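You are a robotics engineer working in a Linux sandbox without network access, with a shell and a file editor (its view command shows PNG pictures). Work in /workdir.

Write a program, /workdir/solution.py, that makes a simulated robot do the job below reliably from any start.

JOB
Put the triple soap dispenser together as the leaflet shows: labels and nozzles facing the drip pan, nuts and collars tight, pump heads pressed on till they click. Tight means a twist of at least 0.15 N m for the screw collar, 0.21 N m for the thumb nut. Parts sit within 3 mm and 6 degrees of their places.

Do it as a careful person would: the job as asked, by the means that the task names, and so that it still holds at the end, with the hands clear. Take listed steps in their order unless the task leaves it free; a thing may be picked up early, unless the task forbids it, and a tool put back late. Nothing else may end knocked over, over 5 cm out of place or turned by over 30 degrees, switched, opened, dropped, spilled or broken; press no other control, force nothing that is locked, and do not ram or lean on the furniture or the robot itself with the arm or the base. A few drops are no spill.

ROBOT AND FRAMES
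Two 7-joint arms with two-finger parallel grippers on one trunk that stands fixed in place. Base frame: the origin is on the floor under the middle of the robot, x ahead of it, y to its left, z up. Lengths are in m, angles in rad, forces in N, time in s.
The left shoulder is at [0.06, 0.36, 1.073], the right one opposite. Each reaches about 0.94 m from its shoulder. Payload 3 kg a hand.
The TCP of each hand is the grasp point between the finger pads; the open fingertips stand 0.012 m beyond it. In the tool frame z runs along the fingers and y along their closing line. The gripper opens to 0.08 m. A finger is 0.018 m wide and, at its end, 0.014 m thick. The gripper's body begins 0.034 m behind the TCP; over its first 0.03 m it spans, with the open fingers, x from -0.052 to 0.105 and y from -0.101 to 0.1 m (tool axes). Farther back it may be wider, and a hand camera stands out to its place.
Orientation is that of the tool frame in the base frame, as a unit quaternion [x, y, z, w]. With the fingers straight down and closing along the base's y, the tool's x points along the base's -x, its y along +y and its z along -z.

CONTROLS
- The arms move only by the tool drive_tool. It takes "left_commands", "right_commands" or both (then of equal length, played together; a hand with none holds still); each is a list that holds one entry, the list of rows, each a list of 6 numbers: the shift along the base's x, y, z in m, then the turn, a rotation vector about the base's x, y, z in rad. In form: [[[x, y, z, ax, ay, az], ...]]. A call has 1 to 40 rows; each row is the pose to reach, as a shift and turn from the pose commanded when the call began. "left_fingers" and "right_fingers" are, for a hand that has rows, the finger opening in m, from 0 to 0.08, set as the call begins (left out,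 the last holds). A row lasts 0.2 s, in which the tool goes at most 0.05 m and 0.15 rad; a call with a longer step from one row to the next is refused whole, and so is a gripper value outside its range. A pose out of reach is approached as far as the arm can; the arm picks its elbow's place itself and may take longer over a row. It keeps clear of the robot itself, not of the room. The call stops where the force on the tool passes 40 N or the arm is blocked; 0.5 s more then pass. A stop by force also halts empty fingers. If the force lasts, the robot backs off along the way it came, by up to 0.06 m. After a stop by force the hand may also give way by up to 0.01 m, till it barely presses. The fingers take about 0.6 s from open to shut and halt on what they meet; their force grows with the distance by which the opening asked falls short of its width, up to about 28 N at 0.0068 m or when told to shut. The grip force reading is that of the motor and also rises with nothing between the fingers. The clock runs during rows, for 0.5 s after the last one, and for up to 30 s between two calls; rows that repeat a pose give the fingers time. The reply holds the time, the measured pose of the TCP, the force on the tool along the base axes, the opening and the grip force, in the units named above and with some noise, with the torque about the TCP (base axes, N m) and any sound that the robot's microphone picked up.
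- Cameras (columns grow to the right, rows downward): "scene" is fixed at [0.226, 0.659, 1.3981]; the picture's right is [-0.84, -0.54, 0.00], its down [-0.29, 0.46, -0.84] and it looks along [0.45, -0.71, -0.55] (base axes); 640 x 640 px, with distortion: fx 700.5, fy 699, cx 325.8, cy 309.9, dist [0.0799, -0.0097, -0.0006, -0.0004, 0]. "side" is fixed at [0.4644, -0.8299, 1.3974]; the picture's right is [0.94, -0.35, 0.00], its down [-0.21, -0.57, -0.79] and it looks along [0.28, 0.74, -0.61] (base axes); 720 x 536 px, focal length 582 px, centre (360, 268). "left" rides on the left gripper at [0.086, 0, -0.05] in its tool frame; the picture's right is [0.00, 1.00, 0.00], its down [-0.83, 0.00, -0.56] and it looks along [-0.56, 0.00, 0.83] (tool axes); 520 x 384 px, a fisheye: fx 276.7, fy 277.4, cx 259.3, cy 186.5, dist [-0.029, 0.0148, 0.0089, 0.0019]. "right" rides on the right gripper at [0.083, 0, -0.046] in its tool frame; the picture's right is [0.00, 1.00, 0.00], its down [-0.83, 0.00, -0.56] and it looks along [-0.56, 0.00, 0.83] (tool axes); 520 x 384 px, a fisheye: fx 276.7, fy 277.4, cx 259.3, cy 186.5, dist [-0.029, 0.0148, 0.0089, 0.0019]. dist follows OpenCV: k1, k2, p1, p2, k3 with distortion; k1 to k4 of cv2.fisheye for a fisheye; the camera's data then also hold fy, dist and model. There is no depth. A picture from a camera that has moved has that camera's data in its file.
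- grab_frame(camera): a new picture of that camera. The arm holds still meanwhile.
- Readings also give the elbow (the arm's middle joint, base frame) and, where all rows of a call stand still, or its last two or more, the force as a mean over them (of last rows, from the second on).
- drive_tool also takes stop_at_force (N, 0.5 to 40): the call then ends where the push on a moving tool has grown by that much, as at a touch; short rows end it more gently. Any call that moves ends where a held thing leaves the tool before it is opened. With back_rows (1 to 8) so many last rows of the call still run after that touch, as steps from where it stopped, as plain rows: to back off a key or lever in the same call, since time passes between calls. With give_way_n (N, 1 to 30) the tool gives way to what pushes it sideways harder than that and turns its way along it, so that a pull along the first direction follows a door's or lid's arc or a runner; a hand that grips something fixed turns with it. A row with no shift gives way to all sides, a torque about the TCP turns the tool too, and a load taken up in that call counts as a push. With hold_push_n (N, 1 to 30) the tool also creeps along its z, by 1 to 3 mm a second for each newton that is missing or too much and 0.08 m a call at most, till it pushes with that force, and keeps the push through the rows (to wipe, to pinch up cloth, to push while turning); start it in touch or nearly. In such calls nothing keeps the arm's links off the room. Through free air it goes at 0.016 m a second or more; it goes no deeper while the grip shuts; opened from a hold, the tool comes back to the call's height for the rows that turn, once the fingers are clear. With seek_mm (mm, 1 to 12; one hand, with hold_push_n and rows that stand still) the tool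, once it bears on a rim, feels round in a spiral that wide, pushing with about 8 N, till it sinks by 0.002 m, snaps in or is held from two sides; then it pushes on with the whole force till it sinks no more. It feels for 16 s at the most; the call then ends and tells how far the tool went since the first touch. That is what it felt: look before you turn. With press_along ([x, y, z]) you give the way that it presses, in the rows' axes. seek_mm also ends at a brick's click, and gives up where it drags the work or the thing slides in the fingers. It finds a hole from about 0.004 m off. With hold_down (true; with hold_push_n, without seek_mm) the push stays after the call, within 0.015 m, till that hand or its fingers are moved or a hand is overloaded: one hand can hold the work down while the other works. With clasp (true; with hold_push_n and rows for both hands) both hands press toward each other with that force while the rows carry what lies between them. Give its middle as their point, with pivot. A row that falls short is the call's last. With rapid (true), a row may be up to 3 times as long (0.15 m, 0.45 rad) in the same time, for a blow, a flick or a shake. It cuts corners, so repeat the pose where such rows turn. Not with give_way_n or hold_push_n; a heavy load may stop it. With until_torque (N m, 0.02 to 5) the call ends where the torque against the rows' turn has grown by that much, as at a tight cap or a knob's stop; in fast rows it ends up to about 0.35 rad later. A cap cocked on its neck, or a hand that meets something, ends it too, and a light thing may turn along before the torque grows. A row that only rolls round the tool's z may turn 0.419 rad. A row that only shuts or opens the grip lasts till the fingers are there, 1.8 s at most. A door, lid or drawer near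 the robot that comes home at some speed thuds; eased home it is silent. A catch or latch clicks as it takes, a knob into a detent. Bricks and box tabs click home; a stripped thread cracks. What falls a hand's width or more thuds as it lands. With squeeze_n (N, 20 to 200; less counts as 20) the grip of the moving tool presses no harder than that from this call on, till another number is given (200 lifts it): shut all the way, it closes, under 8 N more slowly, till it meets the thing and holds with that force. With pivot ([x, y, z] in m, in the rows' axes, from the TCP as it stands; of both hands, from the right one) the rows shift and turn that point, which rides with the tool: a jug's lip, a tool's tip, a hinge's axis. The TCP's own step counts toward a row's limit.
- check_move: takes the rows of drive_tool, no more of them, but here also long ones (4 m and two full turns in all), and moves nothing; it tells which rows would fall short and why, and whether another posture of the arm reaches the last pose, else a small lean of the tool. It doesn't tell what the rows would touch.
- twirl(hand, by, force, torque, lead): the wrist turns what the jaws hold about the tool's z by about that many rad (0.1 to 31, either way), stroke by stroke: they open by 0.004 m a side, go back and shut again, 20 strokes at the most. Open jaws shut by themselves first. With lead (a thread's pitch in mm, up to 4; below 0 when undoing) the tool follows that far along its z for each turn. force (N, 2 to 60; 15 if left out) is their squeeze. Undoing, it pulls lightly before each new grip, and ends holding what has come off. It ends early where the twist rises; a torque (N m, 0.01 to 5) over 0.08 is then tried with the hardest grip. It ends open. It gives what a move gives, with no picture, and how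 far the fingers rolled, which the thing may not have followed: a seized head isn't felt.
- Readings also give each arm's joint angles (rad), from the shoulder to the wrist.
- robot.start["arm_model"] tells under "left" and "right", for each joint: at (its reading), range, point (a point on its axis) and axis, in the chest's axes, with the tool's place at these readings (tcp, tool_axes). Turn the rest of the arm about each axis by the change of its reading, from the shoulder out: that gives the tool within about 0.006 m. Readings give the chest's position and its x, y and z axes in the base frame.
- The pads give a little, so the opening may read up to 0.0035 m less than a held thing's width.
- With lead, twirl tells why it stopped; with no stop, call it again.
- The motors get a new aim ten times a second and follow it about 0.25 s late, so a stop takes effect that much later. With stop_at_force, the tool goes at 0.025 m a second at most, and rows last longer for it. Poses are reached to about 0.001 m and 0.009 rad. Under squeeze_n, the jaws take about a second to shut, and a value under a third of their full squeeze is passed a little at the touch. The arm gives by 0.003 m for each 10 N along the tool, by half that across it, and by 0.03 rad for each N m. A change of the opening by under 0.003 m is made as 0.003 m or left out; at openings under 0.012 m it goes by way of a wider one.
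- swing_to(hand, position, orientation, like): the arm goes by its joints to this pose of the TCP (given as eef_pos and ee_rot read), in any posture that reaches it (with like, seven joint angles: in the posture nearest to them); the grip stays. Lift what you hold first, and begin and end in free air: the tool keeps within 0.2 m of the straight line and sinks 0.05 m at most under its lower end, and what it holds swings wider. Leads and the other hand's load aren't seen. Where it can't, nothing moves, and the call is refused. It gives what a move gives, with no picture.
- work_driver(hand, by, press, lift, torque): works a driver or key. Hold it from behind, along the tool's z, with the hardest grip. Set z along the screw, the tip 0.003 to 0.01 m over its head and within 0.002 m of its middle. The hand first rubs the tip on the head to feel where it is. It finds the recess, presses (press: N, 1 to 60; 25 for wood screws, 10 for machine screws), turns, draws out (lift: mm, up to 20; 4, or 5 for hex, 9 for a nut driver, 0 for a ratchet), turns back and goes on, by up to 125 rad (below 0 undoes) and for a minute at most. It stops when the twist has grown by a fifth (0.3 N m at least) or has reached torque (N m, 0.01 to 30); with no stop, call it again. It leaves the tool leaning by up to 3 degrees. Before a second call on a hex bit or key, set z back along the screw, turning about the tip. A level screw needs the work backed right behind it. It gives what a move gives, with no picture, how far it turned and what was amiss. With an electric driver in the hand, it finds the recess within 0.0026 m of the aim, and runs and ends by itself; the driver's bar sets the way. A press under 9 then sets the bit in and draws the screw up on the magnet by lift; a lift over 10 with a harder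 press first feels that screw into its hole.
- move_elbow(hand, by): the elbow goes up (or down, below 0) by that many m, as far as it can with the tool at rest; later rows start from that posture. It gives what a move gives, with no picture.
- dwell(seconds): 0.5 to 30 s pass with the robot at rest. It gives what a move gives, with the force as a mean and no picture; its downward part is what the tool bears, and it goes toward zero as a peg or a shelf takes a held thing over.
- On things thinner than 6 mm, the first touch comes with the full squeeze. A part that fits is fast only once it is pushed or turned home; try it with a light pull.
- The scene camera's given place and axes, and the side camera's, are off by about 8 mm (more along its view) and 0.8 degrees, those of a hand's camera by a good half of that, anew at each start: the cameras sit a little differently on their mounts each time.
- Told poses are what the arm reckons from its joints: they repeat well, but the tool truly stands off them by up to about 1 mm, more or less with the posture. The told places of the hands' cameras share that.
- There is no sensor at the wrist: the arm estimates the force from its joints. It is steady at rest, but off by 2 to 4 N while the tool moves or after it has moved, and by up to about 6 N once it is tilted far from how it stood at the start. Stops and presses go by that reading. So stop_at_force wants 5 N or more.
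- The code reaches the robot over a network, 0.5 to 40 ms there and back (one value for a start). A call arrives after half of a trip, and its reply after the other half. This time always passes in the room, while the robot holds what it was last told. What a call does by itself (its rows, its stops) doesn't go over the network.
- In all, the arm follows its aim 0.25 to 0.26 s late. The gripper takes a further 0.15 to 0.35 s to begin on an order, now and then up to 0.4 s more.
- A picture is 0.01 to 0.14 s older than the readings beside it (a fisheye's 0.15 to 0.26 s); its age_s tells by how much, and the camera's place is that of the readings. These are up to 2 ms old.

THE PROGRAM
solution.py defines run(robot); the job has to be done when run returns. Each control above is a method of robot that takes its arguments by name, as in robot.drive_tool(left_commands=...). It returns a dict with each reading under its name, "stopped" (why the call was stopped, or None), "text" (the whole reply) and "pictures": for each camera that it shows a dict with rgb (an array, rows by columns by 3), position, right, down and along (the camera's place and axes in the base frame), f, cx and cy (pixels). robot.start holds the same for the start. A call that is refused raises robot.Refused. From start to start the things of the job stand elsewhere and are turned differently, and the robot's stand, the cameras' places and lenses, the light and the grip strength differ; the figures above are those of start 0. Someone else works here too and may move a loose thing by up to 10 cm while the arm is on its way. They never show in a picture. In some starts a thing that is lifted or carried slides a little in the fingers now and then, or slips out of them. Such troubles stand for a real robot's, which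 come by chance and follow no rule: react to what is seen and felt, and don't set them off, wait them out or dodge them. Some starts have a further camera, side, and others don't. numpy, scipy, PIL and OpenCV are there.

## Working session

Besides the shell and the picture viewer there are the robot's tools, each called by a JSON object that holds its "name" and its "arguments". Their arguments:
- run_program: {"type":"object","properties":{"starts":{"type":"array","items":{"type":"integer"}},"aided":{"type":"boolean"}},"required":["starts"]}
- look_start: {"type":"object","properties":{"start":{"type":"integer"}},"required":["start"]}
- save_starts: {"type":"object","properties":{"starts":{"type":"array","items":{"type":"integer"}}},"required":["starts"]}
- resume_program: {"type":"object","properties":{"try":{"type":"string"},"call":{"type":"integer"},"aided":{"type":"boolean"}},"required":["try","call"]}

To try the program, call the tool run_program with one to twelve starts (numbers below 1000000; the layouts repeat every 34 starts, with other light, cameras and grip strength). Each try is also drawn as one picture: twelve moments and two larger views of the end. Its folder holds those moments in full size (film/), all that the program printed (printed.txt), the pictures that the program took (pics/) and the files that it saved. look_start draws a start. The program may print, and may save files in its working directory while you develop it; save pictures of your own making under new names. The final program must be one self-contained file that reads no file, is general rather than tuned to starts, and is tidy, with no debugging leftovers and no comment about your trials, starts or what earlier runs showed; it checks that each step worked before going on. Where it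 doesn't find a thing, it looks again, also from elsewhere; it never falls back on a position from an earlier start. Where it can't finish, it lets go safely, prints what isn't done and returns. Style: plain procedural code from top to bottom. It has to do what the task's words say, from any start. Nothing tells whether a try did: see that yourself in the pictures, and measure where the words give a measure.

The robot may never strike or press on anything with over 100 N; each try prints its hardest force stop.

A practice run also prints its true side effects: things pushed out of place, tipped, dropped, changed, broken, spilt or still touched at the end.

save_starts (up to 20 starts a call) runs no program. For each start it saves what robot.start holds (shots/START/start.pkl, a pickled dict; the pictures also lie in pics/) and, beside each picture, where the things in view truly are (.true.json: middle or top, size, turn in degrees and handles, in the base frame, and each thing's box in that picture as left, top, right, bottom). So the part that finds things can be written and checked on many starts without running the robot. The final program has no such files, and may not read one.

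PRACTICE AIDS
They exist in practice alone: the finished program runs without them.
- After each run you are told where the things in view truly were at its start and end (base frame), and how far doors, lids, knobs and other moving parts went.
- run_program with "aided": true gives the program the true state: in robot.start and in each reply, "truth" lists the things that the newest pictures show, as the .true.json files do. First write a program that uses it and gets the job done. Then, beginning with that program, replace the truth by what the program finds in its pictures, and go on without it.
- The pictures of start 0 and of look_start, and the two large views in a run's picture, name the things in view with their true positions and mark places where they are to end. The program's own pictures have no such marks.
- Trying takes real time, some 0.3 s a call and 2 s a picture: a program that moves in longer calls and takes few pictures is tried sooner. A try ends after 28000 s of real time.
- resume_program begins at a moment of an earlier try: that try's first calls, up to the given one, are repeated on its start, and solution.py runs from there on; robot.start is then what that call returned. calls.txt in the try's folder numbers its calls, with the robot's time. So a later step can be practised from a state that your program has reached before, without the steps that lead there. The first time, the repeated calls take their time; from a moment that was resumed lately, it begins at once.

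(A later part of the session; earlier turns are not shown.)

```bash
cd /workdir; cat src/h_act.py src/z_main.py src/zz_dev.py
```

```text
# ---------------------------------------------------------------- handling parts

# How far above its seat a part may stop and still be in it, and by what turns to try again if it isn't.
SEAT_PLAY = {'pan': 0.0022, 'grate': 0.0035, 'flask': 0.007, 'bar': 0.006, 'nut': 0.004, 'pump': 0.005, 'collar': 0.004, 'head': 0.004}
RETRY_TURN = {'pan': 0.01, 'grate': 0.008, 'flask': 0.035, 'bar': 0.005}
RETRIES = [(0, 0, 0), (0.002, 0, 1), (-0.002, 0, -1), (0, 0.0025, 1.5), (0, -0.0025, -1.5)]
# The twist to screw to, and the thread's pitch in mm.
THREADS = {'nut': (0.29, 1.25), 'collar': (0.22, 3)}
# How far a part goes down from its seat when it is made fast.
TRAVEL = {'nut': 0.007, 'collar': 0.006, 'head': 0.006}
# Below this opening there is nothing between the fingers.
EMPTY = 0.0003


def set_fingers(hand, width):
    move(hand, *[state['aim'][hand]] * 5, fingers=width)


def push(hand, rows, **options):
    """Pushes straight down with a set force and then takes the load off the arm. Returns the push's reply."""
    reply = call('drive_tool', **{hand + '_commands': [[[0.0] * 6] * rows]}, press_along=[0, 0, -1], **options)
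    for _ in range(5):
        force = np.array(state['readings'][hand + '_ft_force'])
        if np.linalg.norm(force) < 6:
            break
        call('drive_tool', **{hand + '_commands': [[[*map(float, force * (0.00015, 0.00015, 0.0003)), 0.0, 0.0, 0.0]]]})
    forget_aim(hand)
    return reply


def confirm(part, views, spread=0.003):
    """Refits a part in pictures from close by. Raises a mishap if it isn't where it was."""
    trial, others = dict(part), scenery(part)
    tilt = 0.08 if part['kind'] == 'head' else 0.005
    share = refit(trial, views, others, (spread, spread, 0.0005 if len(views) == 1 else spread, tilt, tilt, 0.04))
    colour = coloured_share(trial, views, others)
    note('confirm', part['name'], share, colour, edge_evidence(trial, views, others), 1000 * (middle(trial) - middle(part)), against_truth(trial))  # DEV
    unsure = share < 0.3 or np.linalg.norm(middle(trial) - middle(part)) > 0.01
    if share < 0.2 or unsure and not part['doubted'] or colour < 0.3 and edge_evidence(trial, views, others) < 0.18:
        part.update(lost=True, doubted=True)
        raise Mishap('the %s is not where it was' % part['name'])
    part['pose'] = trial['pose']
    if part['kind'] == 'flask':
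        read_label(part, views)
        if gap(trial['pose'], part['pose'])[1] > 0.1:
            raise Mishap('the label is on another side')


def grip_pose(part, grip, planned):
    """The hand's pose for a grip on the part as it now lies; a round part's own turn doesn't count."""
    tool = part['pose'] @ grip['tool']
    return pose(tool[:3, 3], planned[:3, :3]) if part['kind'] in ROUND else tool


def reach_for(hand, part, grip, way):
    """Brings the open fingers around a part, looking at it on the way."""
    back = (way['hover'] - way['tool'])[:3, 3]
    use(hand)
    travel(hand, shifted(grip_pose(part, grip, way['tool']), back), fingers=grip['open'])
    confirm(part, [look(hand)])
    tool = grip_pose(part, grip, way['tool'])
    state['retreat'] = back
    move(hand, shifted(tool, 0.9 * back), step=0.02)
    if move(hand, tool, step=0.02, stop_at_force=8) and gap(tool_pose(hand), tool)[0] > 0.002:
        part['lost'] = True
        raise bump(hand, 'the fingers met something on their way to the %s' % part['name'])
    confirm(part, [look(hand)], 0.0015)
    tool = grip_pose(part, grip, tool)
    if gap(tool, tool_pose(hand))[0] > 0.0008:
        move(hand, tool, step=0.01, stop_at_force=8)


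def take_hold(hand, part, grip):
    """Shuts the fingers on the part and returns its pose in the hand."""
    set_fingers(hand, 0)
    note('gripped', part['name'], opening(hand), grip['width'], state['readings'][hand + '_grip_force'], state['readings'][hand + '_ft_force'])  # DEV
    if abs(opening(hand) - grip['width']) > 0.0035 or opening(hand) < EMPTY:
        state['setbacks'].append((hand, tool_pose(hand)))
        if opening(hand) > EMPTY:
            set_fingers(hand, min(0.08, opening(hand) + 0.01))
        part.update(lost=True, fallen=True)
        raise Mishap('the fingers did not close on the %s' % part['name'])
    error = np.linalg.inv(tool_pose(hand)) @ part['pose'] @ grip['tool']
    turned = Rotation.from_matrix(error[:3, :3]).as_rotvec()
    return nudged(np.eye(4), np.r_[error[:3, 3] * (1, 0, 1), turned * (0, 1, 1)]) @ np.linalg.inv(grip['tool'])


def check_hold(plan, stopped):
    """Raises a mishap if the part has left the fingers."""
    if opening(plan['hand']) < max(EMPTY, plan['grip']['width'] - 0.015) or 'left the tool' in (stopped or ''):
        plan['part'].update(pose=tool_pose(plan['hand']) @ plan['held'], lost=True, fallen=True)
        state['carrying'] = None
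        raise Slip('the %s slipped out of the fingers' % plan['part']['name'])
    return stopped


def carry(plan, *targets, **options):
    """Moves the hand that holds a part; nothing but a wanted touch may stop it."""
    stopped = check_hold(plan, move(plan['hand'], *targets, **options))
    if stopped and 'stop_at_force' not in options:
        raise bump(plan['hand'], stopped)
    return stopped


def refit_held(plan):
    """Looks whether the part has slid in the fingers."""
    view = look(plan['hand'])
    part = dict(plan['part'], pose=view['tool'] @ plan['held'])
    share = refit(part, [view], [], (0.0015, 0.0006, 0.003, 0.012, 0.04, 0.03), view['tool'])
    fitted = np.linalg.inv(view['tool']) @ part['pose']
    change = fitted @ np.linalg.inv(plan['held'])  # DEV
    note('held', part['name'], share, 1000 * change[:3, 3], np.degrees(Rotation.from_matrix(change[:3, :3]).as_rotvec()), against_truth(part), view['width'])  # DEV
    if share > 0.25:
        plan['held'] = fitted


def feel_into_seat(plan, place):
    """Feels around with the held part while it keeps sinking toward its seat; this may drag the base."""
    hand, kind = plan['hand'], plan['part']['kind']
    state['base doubted'] = True
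    height = (tool_pose(hand) @ plan['held'] - place)[2, 3]
    for _ in range(4):
        check_hold(plan, push(hand, 3, hold_push_n=8, seek_mm=3 if kind == 'pan' else 4)['stopped'])
        miss = (tool_pose(hand) @ plan['held'] - place)[:3, 3]
        note('sought', kind, 1000 * miss)  # DEV
        if miss[2] < SEAT_PLAY[kind] or miss[2] > height - 0.0015 or np.linalg.norm(miss[:2]) > 0.005:
            break
        height = miss[2]


def put_down(plan, place, way, snug):
    """Carries the held part to a place and lowers it until it bears. Tells whether it went all the way."""
    hand, part, kind = plan['hand'], plan['part'], plan['part']['kind']
    rise = (way['lifted'] - way['tool'])[2, 3] + 0.002

    def tool_at(height, aside=(0, 0), yaw=0):
        return shifted(turned_about(place, place[:3, 3], turn(UP, yaw)), (*aside, height)) @ np.linalg.inv(plan['held'])

    def miss():
        return (tool_pose(hand) @ plan['held'] - place)[:3, 3]

    above = shifted(tool_at(0), (way['out'] - way['tool'])[:3, 3])
    pass_over(hand, above, opening(hand), obstacles(part), lambda corner: carry(plan, corner, step=0.03), apply(plan['held'], SKIN[kind]))
    found = None
    for *aside, turns in RETRIES if snug else RETRIES[:1]:
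        refit_held(plan)
        aside, yaw = aside if found is None else found, turns * RETRY_TURN.get(kind, 0) * (found is None)
        carry(plan, tool_at(rise, aside, yaw), step=0.015, stop_at_force=8)
        carry(plan, tool_at(-0.005, aside, yaw), step=0.004, stop_at_force=6)
        note('lowered', part['name'], 1000 * miss()[2], bool(state['readings']['stopped']), 1000 * np.array(aside))  # DEV
        if not snug:
            return miss()[2] < 0.012
        first = miss()[2]
        if first > (0.0012 if kind == 'pan' else SEAT_PLAY[kind]):
            feel_into_seat(plan, place)
        astray = np.linalg.norm(miss()[:2]) > 0.008
        if abs(miss()[2]) < SEAT_PLAY[kind] and not astray:
            if kind in ('pan', 'grate') and np.linalg.norm(miss()[:2]) > 0.0015:
                carry(plan, tool_at(miss()[2] + 0.0005), step=0.002, stop_at_force=6)
            return True
        tipped = tool_pose(hand)[:3, :3] @ tool_at(0)[:3, :3].T
        found = miss()[:2] - 0.0012 * unit(tipped[2, :2]) if first - miss()[2] > 0.002 and found is None else None
        carry(plan, shifted(tool_pose(hand), (rise - miss()[2]) * UP), step=0.01)
        if astray:
            break
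        carry(plan, tool_at(rise + 0.004), step=0.01)
    return False


def let_go(plan, way):
    hand = plan['hand']
    set_fingers(hand, plan['grip']['release'])
    state['carrying'] = None
    move(hand, shifted(tool_pose(hand), (way['hover'] - way['tool'])[:3, 3]), step=0.015)


def transfer(plan):
    """Carries out a planned transfer; a part that can't get to its goal is put back. Looks where it has ended."""
    hand, part, goal, way = plan['hand'], plan['part'], plan['goal'], plan['pick']
    note('PLAN', part['name'], hand, plan['cost'], 'spare' if goal['spare'] else 'seat', way['tool'][:3, 2:].T, plan['place']['tool'][:3, 2:].T, plan['grip']['width'])  # DEV
    place = shifted(goal['pose'], use(hand))
    reach_for(hand, part, plan['grip'], way)
    plan['held'] = take_hold(hand, part, plan['grip'])
    gripped, mounted = tool_pose(hand), part['mounted']
    part.update(mounted=False, fast=False, haunts=[part['pose'], place])
    state.update(retreat=None, carrying=plan)
    try:
        carry(plan, *[shifted(gripped, (way[corner] - way['tool'])[:3, 3]) for corner in ('lifted', 'out')], step=0.015)
        if not put_down(plan, place, plan['place'], not goal['spare']):
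            raise Mishap('the %s did not go into its seat' % part['name'])
        way, mounted = plan['place'], not goal['spare']
    except Slip:
        raise
    except Mishap as mishap:
        note('MISHAP', str(mishap))  # DEV
        state['setbacks'].append((hand, plan['place']['tool']))
        state['base doubted'] = True
        place = part['pose']
        carry(plan, shifted(tool_pose(hand), 0.04 * UP), step=0.01, stop_at_force=15)
        put_down(plan, place, way, part['kind'] == 'pump')
    swung = [tool_pose(hand) @ pose(rotation=turn((0, 1, 0), angle)) @ plan['held'] for angle in (0.85, -0.85, 0.45, -0.45)]
    let_go(plan, way)
    state['leeway'] = 1.0
    part.update(pose=place, doubted=False, mounted=mounted, haunts=swung * (part['kind'] == 'head'))
    confirm(part, check_base(part) if mounted and state['base doubted'] else [look(hand)], 0.0015)
    part['haunts'] = []


def recover(mishap):
    """Gets the hand empty and clear after a mishap; what it still holds is lowered until it bears."""
    note('MISHAP', str(mishap))  # DEV
    hand, plan = state['hand'], state['carrying']
    if plan:
        move(hand, shifted(tool_pose(hand), (TABLE_HEIGHT - tool_pose(hand)[2, 3]) * UP), step=0.01, stop_at_force=7)
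        plan['part'].update(pose=tool_pose(hand) @ plan['held'], lost=True, fallen=True)
        let_go(plan, dict(tool=np.eye(4), hover=pose(0.06 * UP)))
    elif state['retreat'] is not None:
        move(hand, shifted(tool_pose(hand), state['retreat']), step=0.015)
    elif tool_pose(hand)[2, 3] < TABLE_HEIGHT + 0.22:
        move(hand, raised(hand, tool_pose(hand), tool_pose(hand)[2, 3] + 0.03), step=0.015)
    state['retreat'] = None


def persist(step, *arguments, tries=8):
    """Repeats a step until it gives a result, and recovers from mishaps on the way."""
    trouble = None
    for _ in range(tries):
        try:
            if state['base doubted']:
                check_base()
            for part in state['parts']:
                if part['lost'] and not part['missing']:
                    locate(part)
            result = step(*arguments)
            if result:
                return result
        except Mishap as mishap:
            trouble = mishap
            recover(mishap)
    raise trouble or Mishap('it took too many tries')


def not_seen(name):
    """The mishap of needing a part that hasn't been found, after which it is looked for again."""
    for part in parts_named(name):
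        part['missing'] = False
    return Mishap('the %s is nowhere to be seen' % name)


def no_way(parts):
    """The mishap of finding no grip, after which the parts are looked at again and closer fits are allowed."""
    for part in parts:
        part['lost'] = True
    state['leeway'] = min(1.3, state['leeway'] + 0.1)
    return Mishap('there is no way to move the ' + parts[0]['name'])


def sits_at(part, support, offset):
    """Whether the part is in its seat at that offset from the support, loose or made fast."""
    kind = part['kind']
    goal = min(goals_at(kind, support, offset), key=lambda goal: gap(part['pose'], goal['pose'])[1])
    error = np.linalg.inv(goal['pose']) @ part['pose']
    if part['fast']:
        return np.linalg.norm(error[:3, 3]) < 0.02
    upright = error[2, 2] > (0.96 if kind in (*ROUND, 'head') else 0.996)
    facing = kind in ROUND or abs(np.arctan2(error[1, 0], error[0, 0])) < 0.075
    centred = np.linalg.norm(error[:2, 3]) < (0.0025 if kind == 'grate' else 0.004)
    return upright and facing and centred and -0.012 < error[2, 3] < SEAT_PLAY[kind]


def fill_seat(name, support, offset):
    """Takes the next step toward having a part of that name fast in its seat. Returns the part once it is."""
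    parts = [part for part in parts_named(name) if not part['lost'] and not part['done']]
    for part in parts:
        if sits_at(part, support, offset):
            part['mounted'] = True
            if name in TRAVEL:
                make_fast(part, support, offset)
            part['done'] = True
            return part
    if not parts:
        raise not_seen(name)
    if name in POCKETS:
        look_for_label(parts[0])
    plans = [plan_move(part, goals_at(part['kind'], support, offset)) for part in parts if part['mounted'] or not any(p['mounted'] for p in parts)]
    plan = min(filter(None, plans), key=lambda plan: plan['cost'], default=None) or next(filter(None, map(plan_clearing, parts)), None)
    if plan is None:
        raise no_way(parts)
    transfer(plan)
    return None


def install(name, support, offset):
    return persist(fill_seat, name, support, offset, tries=20)


def bring_bar_forward():
    """The bar lies behind the base, where the flasks would shut it in."""
    bar, = parts_named('bar')
    if bar['lost']:
        raise not_seen('bar')
    if apply(np.linalg.inv(state['base']['pose']), middle(bar))[0] < 0.02:
        return True
    plan = plan_parking(bar)
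    if plan is None:
        raise no_way([bar])
    transfer(plan)
    return False


def from_above(part, grip):
    """The hand and the way for an upright grip on a seated part."""
    things, choices = obstacles(part), []
    for hand, yaw in itertools.product(HANDS, np.radians(range(0, 360, 30))):
        tool = pose(apply(part['pose'], grip['tool'][:3, 3]), downward(yaw))
        cost = strain(hand, tool) + 0.3 * (hand != state['hand']) + 0.05 * abs(wrist_roll(hand, tool))
        choices.append((cost + tightness(hand, tool, grip['open'], things), hand, tool))
    _, hand, tool = min(choices, key=lambda choice: choice[0])
    return hand, dict(tool=tool, hover=shifted(tool, 0.06 * UP))


def tighten(part):
    """Screws a nut or a collar down. Tells whether it has become tight."""
    kind = part['kind']
    torque, lead = THREADS[kind]
    grip = dict(GRIPS[kind][0], tool=shifted(GRIPS[kind][0]['tool'], 0.0015 * UP))
    hand, way = from_above(part, grip)
    reach_for(hand, part, grip, way)
    start, sunk = state['aim'][hand], 0.0
    part['fast'] = state['base doubted'] = True
    for _ in range(6):
        reply = call('twirl', hand=hand, by=10, torque=torque, lead=lead)
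        forget_aim(hand)
        sunk = min(TRAVEL[kind], sunk + reply['fingers rolled'] * lead / (2000 * np.pi))
        note('twirl', kind, (reply['stopped'] or '')[-16:], reply['fingers rolled'], 1000 * (tool_pose(hand) - start)[:3, 3])  # DEV
        if reply['stopped']:
            break
        move(hand, shifted(start, -sunk * UP), angle_step=0.4)
    move(hand, shifted(tool_pose(hand), 0.06 * UP), step=0.02)
    state['retreat'] = None
    return 'torque asked for' in (reply['stopped'] or '')


def heard_snap(reply):
    return 'snap' in reply['text'] or 'click' in reply['text']


def press_home(head, seat):
    """Presses a pump head down from the height of its seat, harder if need be. Tells whether it has snapped on."""
    loose = dict(head, pose=shifted(head['pose'], (seat - head['pose'][2, 3]) * UP))
    hand, way = from_above(loose, dict(tool=pose((0, 0, 0.02 + FINGERTIP)), open=0))
    tool = shifted(way['tool'], use(hand))
    travel(hand, shifted(tool, 0.03 * UP), fingers=0)
    move(hand, shifted(tool, -0.01 * UP), step=0.004, stop_at_force=6)
    snapped = any(heard_snap(push(hand, 12, hold_push_n=force)) for force in (24, 30))
    if not snapped:
        move(hand, shifted(tool, -0.022 * UP), step=0.002)
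        snapped = heard_snap(state['readings'])
        push(hand, 3, hold_push_n=5)
    sunk = (tool - tool_pose(hand))[2, 3]
    note('press', snapped, 1000 * sunk)  # DEV
    move(hand, shifted(tool_pose(hand), 0.07 * UP), step=0.02)
    head['fast'] |= snapped or 0.0045 < sunk < 0.009
    return head['fast']


def make_fast(part, support, offset):
    """Screws or presses a seated part home, and looks whether it has gone all the way down."""
    kind = part['kind']
    home = press_home(part, support['pose'][2, 3] + offset[2]) if kind == 'head' else tighten(part)
    part['pose'] = shifted(part['pose'], (support['pose'][2, 3] + offset[2] - TRAVEL[kind] * part['fast'] - part['pose'][2, 3]) * UP)
    confirm(part, check_base(part), 0.002)
    height = part['pose'][2, 3] - support['pose'][2, 3] - offset[2] + TRAVEL[kind]
    note('home', kind, home, 1000 * height)  # DEV
    if not home or height > 0.0035:
        raise Mishap('the %s has not gone home' % kind)


# ---------------------------------------------------------------- the job

def get_ready():
    move('right', PARKED['right'], fingers=0.08)
    for hand in HANDS:
        get_bearings(hand)
    for hand in HANDS[::-1]:
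        persist(touch_down, hand)
    state['base doubted'] = True


def assemble():
    base = state['base']
    pan = install('pan', base, (-0.062, 0, 0.012))
    install('grate', pan, (0, 0, 0.004))
    persist(bring_bar_forward)
    flasks = [install(name, base, (0, y, 0.012)) for name, y in reversed(POCKETS.items())]
    install('bar', base, (0, 0, 0.104))
    for y in POSTS:
        install('nut', base, (0, y, 0.1175))
    pumps = [install('pump', flask, (0, 0, 0.116)) for flask in reversed(flasks)]
    for pump in reversed(pumps):
        install('collar', pump, (0, 0, -0.0065))
    for pump in pumps:
        install('head', pump, (0, 0, 0.024))


def stand_back():
    hand = state['hand']
    move(hand, raised(hand, tool_pose(hand), PARKED[hand][2, 3]), PARKED[hand])


def run(robot):
    names = [*POCKETS, 'bar', 'pan', *['collar'] * 3, *['pump'] * 3, 'grate', *['head'] * 3, *['nut'] * 2]
    parts = [dict(number=number, name=name, kind='flask' if name in POCKETS else name, side='left' if number < 8 else 'right',
                  pose=None, haunts=[], lost=True, missing=False, fallen=False, doubted=False, mounted=False, fast=False, done=False)
             for number, name in enumerate(names)]
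    state.update({'robot': robot, 'readings': dict(robot.start), 'aim': {}, 'free moves': {}, 'hand': 'left', 'retreat': None, 'carrying': None,
                  'mount': {hand: np.zeros(6) for hand in HANDS}, 'bias': {hand: np.zeros(3) for hand in HANDS},
                  'mat colour': {}, 'mat': dict(kind='mat', pose=None), 'base': dict(kind='base', pose=None),
                  'base doubted': False, 'tangled': False, 'leeway': 1.0, 'parts': parts, 'setbacks': [], 'random': np.random.default_rng(0)})
    for hand in HANDS:
        forget_aim(hand)
    try:
        get_ready()
        assemble()
    except Mishap as mishap:
        print('Stopped because %s. Not in place: %s.' % (mishap, ', '.join(part['name'] for part in parts if not part['done'])))
    stand_back()


# ---- DEV
import time as _time, pickle as _pickle, traceback as _tb
_RESUME = None
def _resumed(): assemble(); stand_back()
_NAME = {'pan': 'drip pan', 'grate': 'drip grate', 'bar': 'lock bar', 'nut': 'thumb nut', 'pump': 'dip tube pump', 'collar': 'screw collar', 'head': 'pump head'}
_MID = {'flask': (0, 0, .058), 'pump': (0, 0, -.035), 'bar': (0, 0, .003), 'pan': (0, 0, .009), 'grate': (0, 0, .014), 'collar': (0, 0, .0085), 'head': (-.02, 0, .01), 'nut': (0, 0, .0085)}
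_D = {'n': 0, 'truth': [], 'views': []}
def _f(a):
    if isinstance(a, (float, np.floating)): return '%.4g' % a if abs(a) < .1 else '%.2f' % a
    if isinstance(a, np.ndarray) or isinstance(a, list) and a and isinstance(a[0], (float, int)):
        a = np.array(a, float).ravel(); return '[' + ' '.join(('%.4f' if abs(a).max() < .05 else '%.3f' if abs(a).max() <= 1.1 and len(a) != 3 else '%.1f' if abs(a).max() > 1.1 else '%.3f') % x for x in a) + ']'
    return str(a)
def note(*a):
    line = '%d t%.0f ' % (_D['n'], state['readings']['t']) + ' '.join(map(_f, a))
    with open('log.txt', 'a') as f: f.write(line + '\n')
    if a[0] == 'MISHAP' and a[1] != _D.get('last'): print(line[:80]); _D['last'] = a[1]
def against_truth(p):
    T = [t for t in _D['truth'] if t['name'] == _NAME.get(p['name'], p['name'] + ' flask')]
    if not T: return ''
    c = apply(p['pose'], np.array(_MID[p['kind']])); t = min(T, key=lambda t: np.linalg.norm(c - t['centre']))
    yaw = (np.degrees(np.arctan2(p['pose'][1, 0], p['pose'][0, 0])) - t['yaw'] - 90 + 180) % 360 - 180
    return 'TRUTH(err %s tilt %.0f/%d%s)' % (_f(1000 * (c - t['centre']) + 1e-9).replace('000', ''), np.degrees(np.arccos(min(1, p['pose'][2, 2]))), t['tilt'], '' if p['kind'] in ROUND else ' dyaw %.0f' % yaw)
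class _Spy:
    def __init__(s, r): s.r = r; s.start = r.start; s.Refused = r.Refused
    def __getattr__(s, k):
        def f(**kw):
            r = getattr(s.r, k)(**kw); _D['n'] += 1
            if r.get('truth'): _D['truth'] = r['truth']['things'] if isinstance(r['truth'], dict) else r['truth']
            if 'heard' in r.get('text', ''): note('HEARD', k, r['text'][r['text'].index('heard'):][:60].replace('\n', ' '))
            if r.get('stopped') and 'changed by as much' not in r['stopped']: note('STOP', k, r['stopped'])
            return r
        return f
_look = look
def look(hand):
    v = _look(hand)
    _D['views'].append(dict(n=_D['n'], view={k: v[k] for k in v if k not in ('rgb', 'smooth', 'field')}, truth=_D['truth'], state=_pickle.dumps({k: state[k] for k in state if k not in ('robot', 'readings')})))
    return v
_run = run
def run(robot):
    t0 = _time.time()
    try:
        if _RESUME:
            r = robot.dwell(seconds=0.5); n = min(_RESUME, key=lambda n: abs(_RESUME[n][0] - r['t'])); _D['n'] = n + 1
            state.update(_pickle.loads(_RESUME[n][1]), robot=_Spy(robot), readings=dict(r)); _resumed()
        else: _run(_Spy(robot))
    except Exception: print(_tb.format_exc()[-900:]); note('CRASH', _tb.format_exc())
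    _pickle.dump(_D['views'], open('views.pkl', 'wb'))
    print('seated', sum(p['done'] for p in state['parts']), 'calls', _D['n'], 'real %.0f' % (_time.time() - t0))
```

```bash
cd /workdir; cat lg.sh; grep -n "collar\|MISHAP\|STOP\|HEARD" runs/033_start121/log.txt | cut -c1-190 | tail -70
```

```text
#!/bin/bash
# lg.sh RUN from to [extra grep -v pattern]: compact log
grep -v -E 'first|calibrated|touch|STOP|gripped' runs/$1/log.txt | sed -E 's/TRUTH//; s/-?0\.000/0/g; s/(\): )?it sank and bears.*/sank/; s/\] \[[-0-9. ]*\]$/]/; /PLAN/! s/(-?[0-9]\.[0-9])[0-9]{2}\b/\1/g; s/ [-0-9., ]*\]* *(chest|xes).*//; s/the twist at the wrist rose to the//' | awk -v a=$2 -v b=$3 '$1>=a && $1<=b' | grep -v -E "confirm.* 0\.[5-9][0-9] [01]\.[0-9][0-9] ${4:+|$4}" | cut -c1-125
8:23 t29 found collar 0.58 TRUTH(err [0.5 0.8 -1.8] tilt 0/0)
9:23 t29 found collar 0.57 TRUTH(err [0.5 0.8 -1.1] tilt 0/0)
10:23 t29 found collar 0.54 TRUTH(err [0.4 0.6 -1.9] tilt 0/0)
26:90 t170 MISHAP the fingers met something on their way to the pan
48:179 t293 STOP drive_tool stopped in row 3 (left hand): the held thing left the tool; the commanded pose is now the measured one
49:179 t294 MISHAP the bar slipped out of the fingers
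62:230 t363 STOP drive_tool stopped in row 1 (left hand): the held thing left the tool; the commanded pose is now the measured one
63:230 t363 MISHAP the body wash slipped out of the fingers
69:258 t412 STOP drive_tool stopped in row 3 (left hand): the held thing left the tool; the commanded pose is now the measured one
70:258 t414 MISHAP the body wash slipped out of the fingers
92:353 t566 MISHAP the fingers did not close on the conditioner
128:493 t760 STOP drive_tool stopped in row 3 (right hand): it sank and bears again, or is held from two sides; the commanded pose is now the measured one
137:528 t918 STOP twirl the twist at the wrist rose to the torque asked for
155:589 t1070 STOP drive_tool stopped in row 3 (left hand): it sank and bears again, or is held from two sides; the commanded pose is now the measured one
164:624 t1229 STOP twirl the twist at the wrist rose to the torque asked for
190:714 t1408 PLAN collar left 0.72 seat [0.202 -0.051 -0.978 0.834 0.342 0.767] [0.208 0.000 -0.978 0.765 -0.020 0.889] 0.0353
191:722 t1428 confirm collar 0.66 0.60 0.42 [0.240 -0.207 0.026] TRUTH(err [1.3 0.5 1.7] tilt 0/0)
192:726 t1432 confirm collar 0.64 0.45 0.42 [0.999 0.579 0.445] TRUTH(err [2.3 1.1 2.1] tilt 0/0)
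193:728 t1435 gripped collar 0.035 0.0353 22.80 [-3.3 1.7 1.0]
194:734 t1443 held collar 0.75 [0.185 -0.048 -0.366] [0.023 0.464 -0.029] TRUTH(err [2.0 1.0 1.4] tilt 0/0) 0.035
195:736 t1448 lowered collar 1.38 True [0.0000 0.0000]
196:740 t1452 confirm collar 0.53 0.92 0.33 [-0.472 -0.511 -0.029] TRUTH(err [2.2 1.1 1.1] tilt 0/0)
197:745 t1457 confirm collar 0.55 1.00 0.40 [-0.707 -1.046 0.049] TRUTH(err [1.5 0.0 1.2] tilt 0/0)
198:749 t1462 confirm collar 0.64 0.99 0.40 [-0.126 -0.536 0.677] TRUTH(err [1.3 -0.5 1.8] tilt 0/0)
199:751 t1504 twirl collar  10.00 [0.0 0.9 -3.8]
200:753 t1505 STOP twirl the twist at the wrist rose to the torque asked for
201:753 t1521 twirl collar torque asked for 1.99 [0.6 1.6 -6.2]
203:770 t1540 confirm collar 0.58 0.98 0.36 [0.6 1.4 0.8] TRUTH(err [0.5 1.1 2.0] tilt 0/0)
204:770 t1540 home collar True 0.84
205:770 t1540 PLAN collar left 0.19 seat [0.000 -0.000 -1.000 0.739 0.397 0.768] [0.000 0.000 -1.000 0.766 0.050 0.890] 0.0353
206:775 t1551 confirm collar 0.70 0.72 0.50 [0.632 -0.468 0.065] TRUTH(err [1.7 0.3 1.1] tilt 0/0)
207:779 t1556 confirm collar 0.69 0.64 0.37 [1.1 -0.5 0.2] TRUTH(err [2.8 -0.2 1.3] tilt 0/0)
208:781 t1559 gripped collar 0.0353 0.0353 23.50 [-0.900 0.400 -0.100]
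209:787 t1567 held collar 0.60 [1.3 -0.1 -0.6] [0.024 0.525 0.002] TRUTH(err [-1.1 0.5 1.6] tilt 1/0) 0.0353
210:789 t1572 lowered collar 0.92 True [0.0000 0.0000]
211:793 t1576 confirm collar 0.56 0.98 0.37 [-0.783 -0.516 0.080] TRUTH(err [0.3 1.0 1.1] tilt 0/0)
212:798 t1582 confirm collar 0.60 0.99 0.42 [1.053 -0.589 0.095] TRUTH(err [1.3 0.4 1.2] tilt 0/0)
213:802 t1586 confirm collar 0.67 0.94 0.39 [0.725 -0.729 0.518] TRUTH(err [2.0 -0.3 1.7] tilt 0/0)
214:804 t1629 twirl collar  10.00 [-1.7 3.2 -4.4]
215:806 t1630 STOP twirl the twist at the wrist rose to the torque asked for
216:806 t1647 twirl collar torque asked for 2.37 [-0.9 2.5 -6.3]
218:823 t1668 confirm collar 0.45 0.99 0.23 [-1.2 1.6 0.5] TRUTH(err [1.1 -0.0 1.5] tilt 0/0)
219:823 t1668 home collar True 0.47
220:823 t1668 PLAN collar left 0.20 seat [-0.000 -0.000 -1.000 0.644 0.342 0.767] [0.000 0.000 -1.000 0.766 0.122 0.890] 0.0353
221:828 t1678 confirm collar 0.76 0.70 0.57 [0.098 -0.877 0.044] TRUTH(err [1.058 -0.072 0.918] tilt 0/0)
222:832 t1682 confirm collar 0.54 0.50 0.35 [-0.613 -0.508 0.307] TRUTH(err [0.4 -0.6 1.2] tilt 0/0)
223:834 t1685 gripped collar 0.0355 0.0353 22.80 [0.500 0.800 0.400]
224:840 t1691 held collar 0.58 [0.011 0.120 -0.276] [0.0 -1.2 -0.0] TRUTH(err [-1.5 -0.1 1.1] tilt 1/0) 0.0355
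225:842 t1696 lowered collar 0.87 True [0.0000 0.0000]
226:846 t1700 confirm collar 0.64 0.97 0.43 [-0.729 -0.520 0.082] TRUTH(err [0.2 1.2 1.1] tilt 0/0)
227:851 t1706 confirm collar 0.62 0.99 0.46 [1.098 -0.733 0.092] TRUTH(err [1.3 0.4 1.2] tilt 0/0)
228:855 t1710 confirm collar 0.74 0.99 0.42 [0.758 -0.649 0.659] TRUTH(err [2.1 -0.2 1.9] tilt 0/0)
229:857 t1752 twirl collar  10.00 [-1.6 1.7 -4.3]
230:859 t1753 STOP twirl the twist at the wrist rose to the torque asked for
231:859 t1770 twirl collar torque asked for 2.27 [0.0 1.6 -5.2]
233:876 t1789 confirm collar 0.63 0.97 0.37 [-1.8 1.1 1.3] TRUTH(err [0.5 1.0 2.3] tilt 0/0)
234:876 t1789 home collar True 1.32
254:949 t1876 STOP drive_tool stopped in row 3 (right hand): it sank and bears again, or is held from two sides; the commanded pose is now the measured one
256:950 t1883 STOP drive_tool stopped in row 3 (right hand): it sank and bears again, or is held from two sides; the commanded pose is now the measured one
260:969 t1922 MISHAP the head is not where it was
270:1015 t1986 HEARD drive_tool heard: snap
296:1125 t2117 HEARD drive_tool heard: snap
322:1230 t2240 HEARD drive_tool heard: snap
```

```bash
cd /workdir; cat t58.py | head -60; cat t52.py; cat t54.py; cat scan.py
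```

```text
import glob,re,math,collections
import numpy as np
for f in sorted(glob.glob('runs/033_start*/log.txt')):
    cur=None
    for l in open(f):
        w=l.split()
        if len(w)<3: continue
        if w[2]=='PLAN' and w[3]=='head':
            v=re.findall(r'\[(.*?)\]',l); z=float(v[1].split()[2]); g=f"{w[4][0]}{w[-1][2:5]}/{round(math.degrees(math.acos(-z)))}"
        if w[2]=='SCAN0': cur=collections.defaultdict(str); step=w[3]
        elif cur is not None:
            if w[2]=='SCAN':
                x,y=float(w[3]),float(w[4]); k='0' if x==y==0 else '+x' if x>0 else '-x' if x<0 else '+y' if y>0 else '-y'
                cur[k]+=' %.0f'%float(w[11])+'*'*(float(w[11])>4.2)
            elif w[2]=='HEARD': cur['h']+=w[5][:2]
            elif w[2]=='STOP': cur['h']+='F'
            elif w[2]=='held': cur['piv']=re.findall(r'\[(.*?)\]',l)[1].split()[1]
            elif w[2]=='lowered': print(f.split('/')[1][-3:],g,step[-1],'|'.join(k+v for k,v in cur.items()),'=>',w[4]); cur=None
from off import *
import off
cases=[]
for f in sorted(glob.glob('runs/0[23][18]_start*/log.txt')):
    run=f.split('/')[1]
    if run[:3] not in('028','031'): continue
    for l in open(f):
        if ' FAIL ' in l and 'no way' in l: cases.append((run,int(l.split()[0]),l.split()[3]))
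k=int(sys.argv[1])
for run,n,name in cases[k::2]:
    R=runviews(run); m=max(x for x in R if x<=n); v,T=at(run,m); state['leeway']=1.0
    for p in state['parts']:
        if p['name'].startswith(name) and not p['done']:
            q=dict(p); t0=time.time(); p['lost']=False
            pl=plan_raking(p)
            print(run[1:],n,name,apply(np.linalg.inv(state['mat']['pose']),middle(p)).round(3),'z%.2f'%p['pose'][2,2],'->',pl and (pl['hand'],pl['width'],pl['stroke'].round(3).tolist(),pl['tool'][:3,2].round(2).tolist()),'%.0fs'%(time.time()-t0),flush=True)
import glob,re,sys
kind=sys.argv[1]
for f in sorted(sum((glob.glob(f'runs/{r}_start*/log.txt') for r in sys.argv[2:]),[])):
    out=[];cur=None
    for l in open(f):
        w=l.split()
        if w[2]=='PLAN':
            cur=None
            if w[3]==kind and 'seat' in w:
                v=re.findall(r'\[(.*?)\]',l); z=float(v[1].split()[2])
                import math
                cur=[f"{w[4][0]}{w[-1][2:5]}/{round(math.degrees(math.acos(-z)))}"]; out.append(cur)
        elif cur is not None:
            if w[2]=='lowered': cur.append('L%.1f'%float(w[4]))
            elif w[2]=='sought': cur.append('S'+','.join('%.0f'%float(x) for x in re.findall(r'\[(.*?)\]',l)[0].split()))
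            elif w[2]=='STOP' and '40 N' in l: cur.append('F40')
            elif w[2]=='MISHAP': cur.append('!'+w[-2][:4])
            elif w[2]=='press': cur.append('P'+w[3][0])
    print(f.split('/')[1][-3:],' | '.join(' '.join(c) for c in out))


_put_down = put_down
_SC = {'k': 0, 'seen': set()}
def put_down(plan, place, way, snug):
    hand, part, kind = plan['hand'], plan['part'], plan['part']['kind']
    if kind != 'head' or not snug or part['number'] in _SC['seen']:
        return _put_down(plan, place, way, snug)
    _SC['seen'].add(part['number']); _SC['k'] += 1
    step = 0.002 if (_SC['k'] + int(1000 * state['bias']['right'][0] * 1e3)) % 2 else 0.004
    rise = (way['lifted'] - way['tool'])[2, 3] + 0.002
    def tool_at(height, aside=(0, 0)):
        return shifted(place, (*aside, height)) @ np.linalg.inv(plan['held'])
    def miss():
        return (tool_pose(hand) @ plan['held'] - place)[:3, 3]
    above = shifted(tool_at(0), (way['out'] - way['tool'])[:3, 3])
    pass_over(hand, above, opening(hand), obstacles(part), lambda corner: carry(plan, corner, step=0.03), apply(plan['held'], SKIN[kind]))
    refit_held(plan)
    carry(plan, tool_at(rise), step=0.015, stop_at_force=8)
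    look(hand); note('SCAN0', step, 1000 * miss())
    ey = unit(tool_pose(hand)[:2, 1]); ex = np.array([ey[1], -ey[0]])
    if ex @ tool_pose(hand)[:2, 0] < 0: ex = -ex
    live = {(1, 0): 1, (-1, 0): 1, (0, 1): 1, (0, -1): 1}
    for r in (0, 1.25, 2.5, 3.75):
        for d in (list(live) if r else [(0, 0)]):
            if r and not live[d]: continue
            aside = r * (d[0] * ex + d[1] * ey) / 1000
            carry(plan, tool_at(rise, aside), step=0.01)
            before = miss()
            carry(plan, tool_at(-0.005, aside), step=step, stop_at_force=6)
            m = miss(); f = state['readings'][hand + '_ft_force']
            note('SCAN', r * d[0], r * d[1], 'pre %.1f %.1f' % (1000 * before[:2] @ ex, 1000 * before[:2] @ ey), 'end %.1f %.1f %.1f' % (1000 * m[:2] @ ex, 1000 * m[:2] @ ey, 1000 * m[2]), f)
            carry(plan, shifted(tool_pose(hand), (rise - m[2]) * UP), step=0.01)
            if m[2] > 0.0042:
                if r: live[d] = 0
                carry(plan, tool_at(rise), step=0.01)
                look(hand)
    carry(plan, tool_at(rise), step=0.01)
    look(hand); note('SCAN1', 1000 * miss())
    return _put_down(plan, place, way, snug)
```

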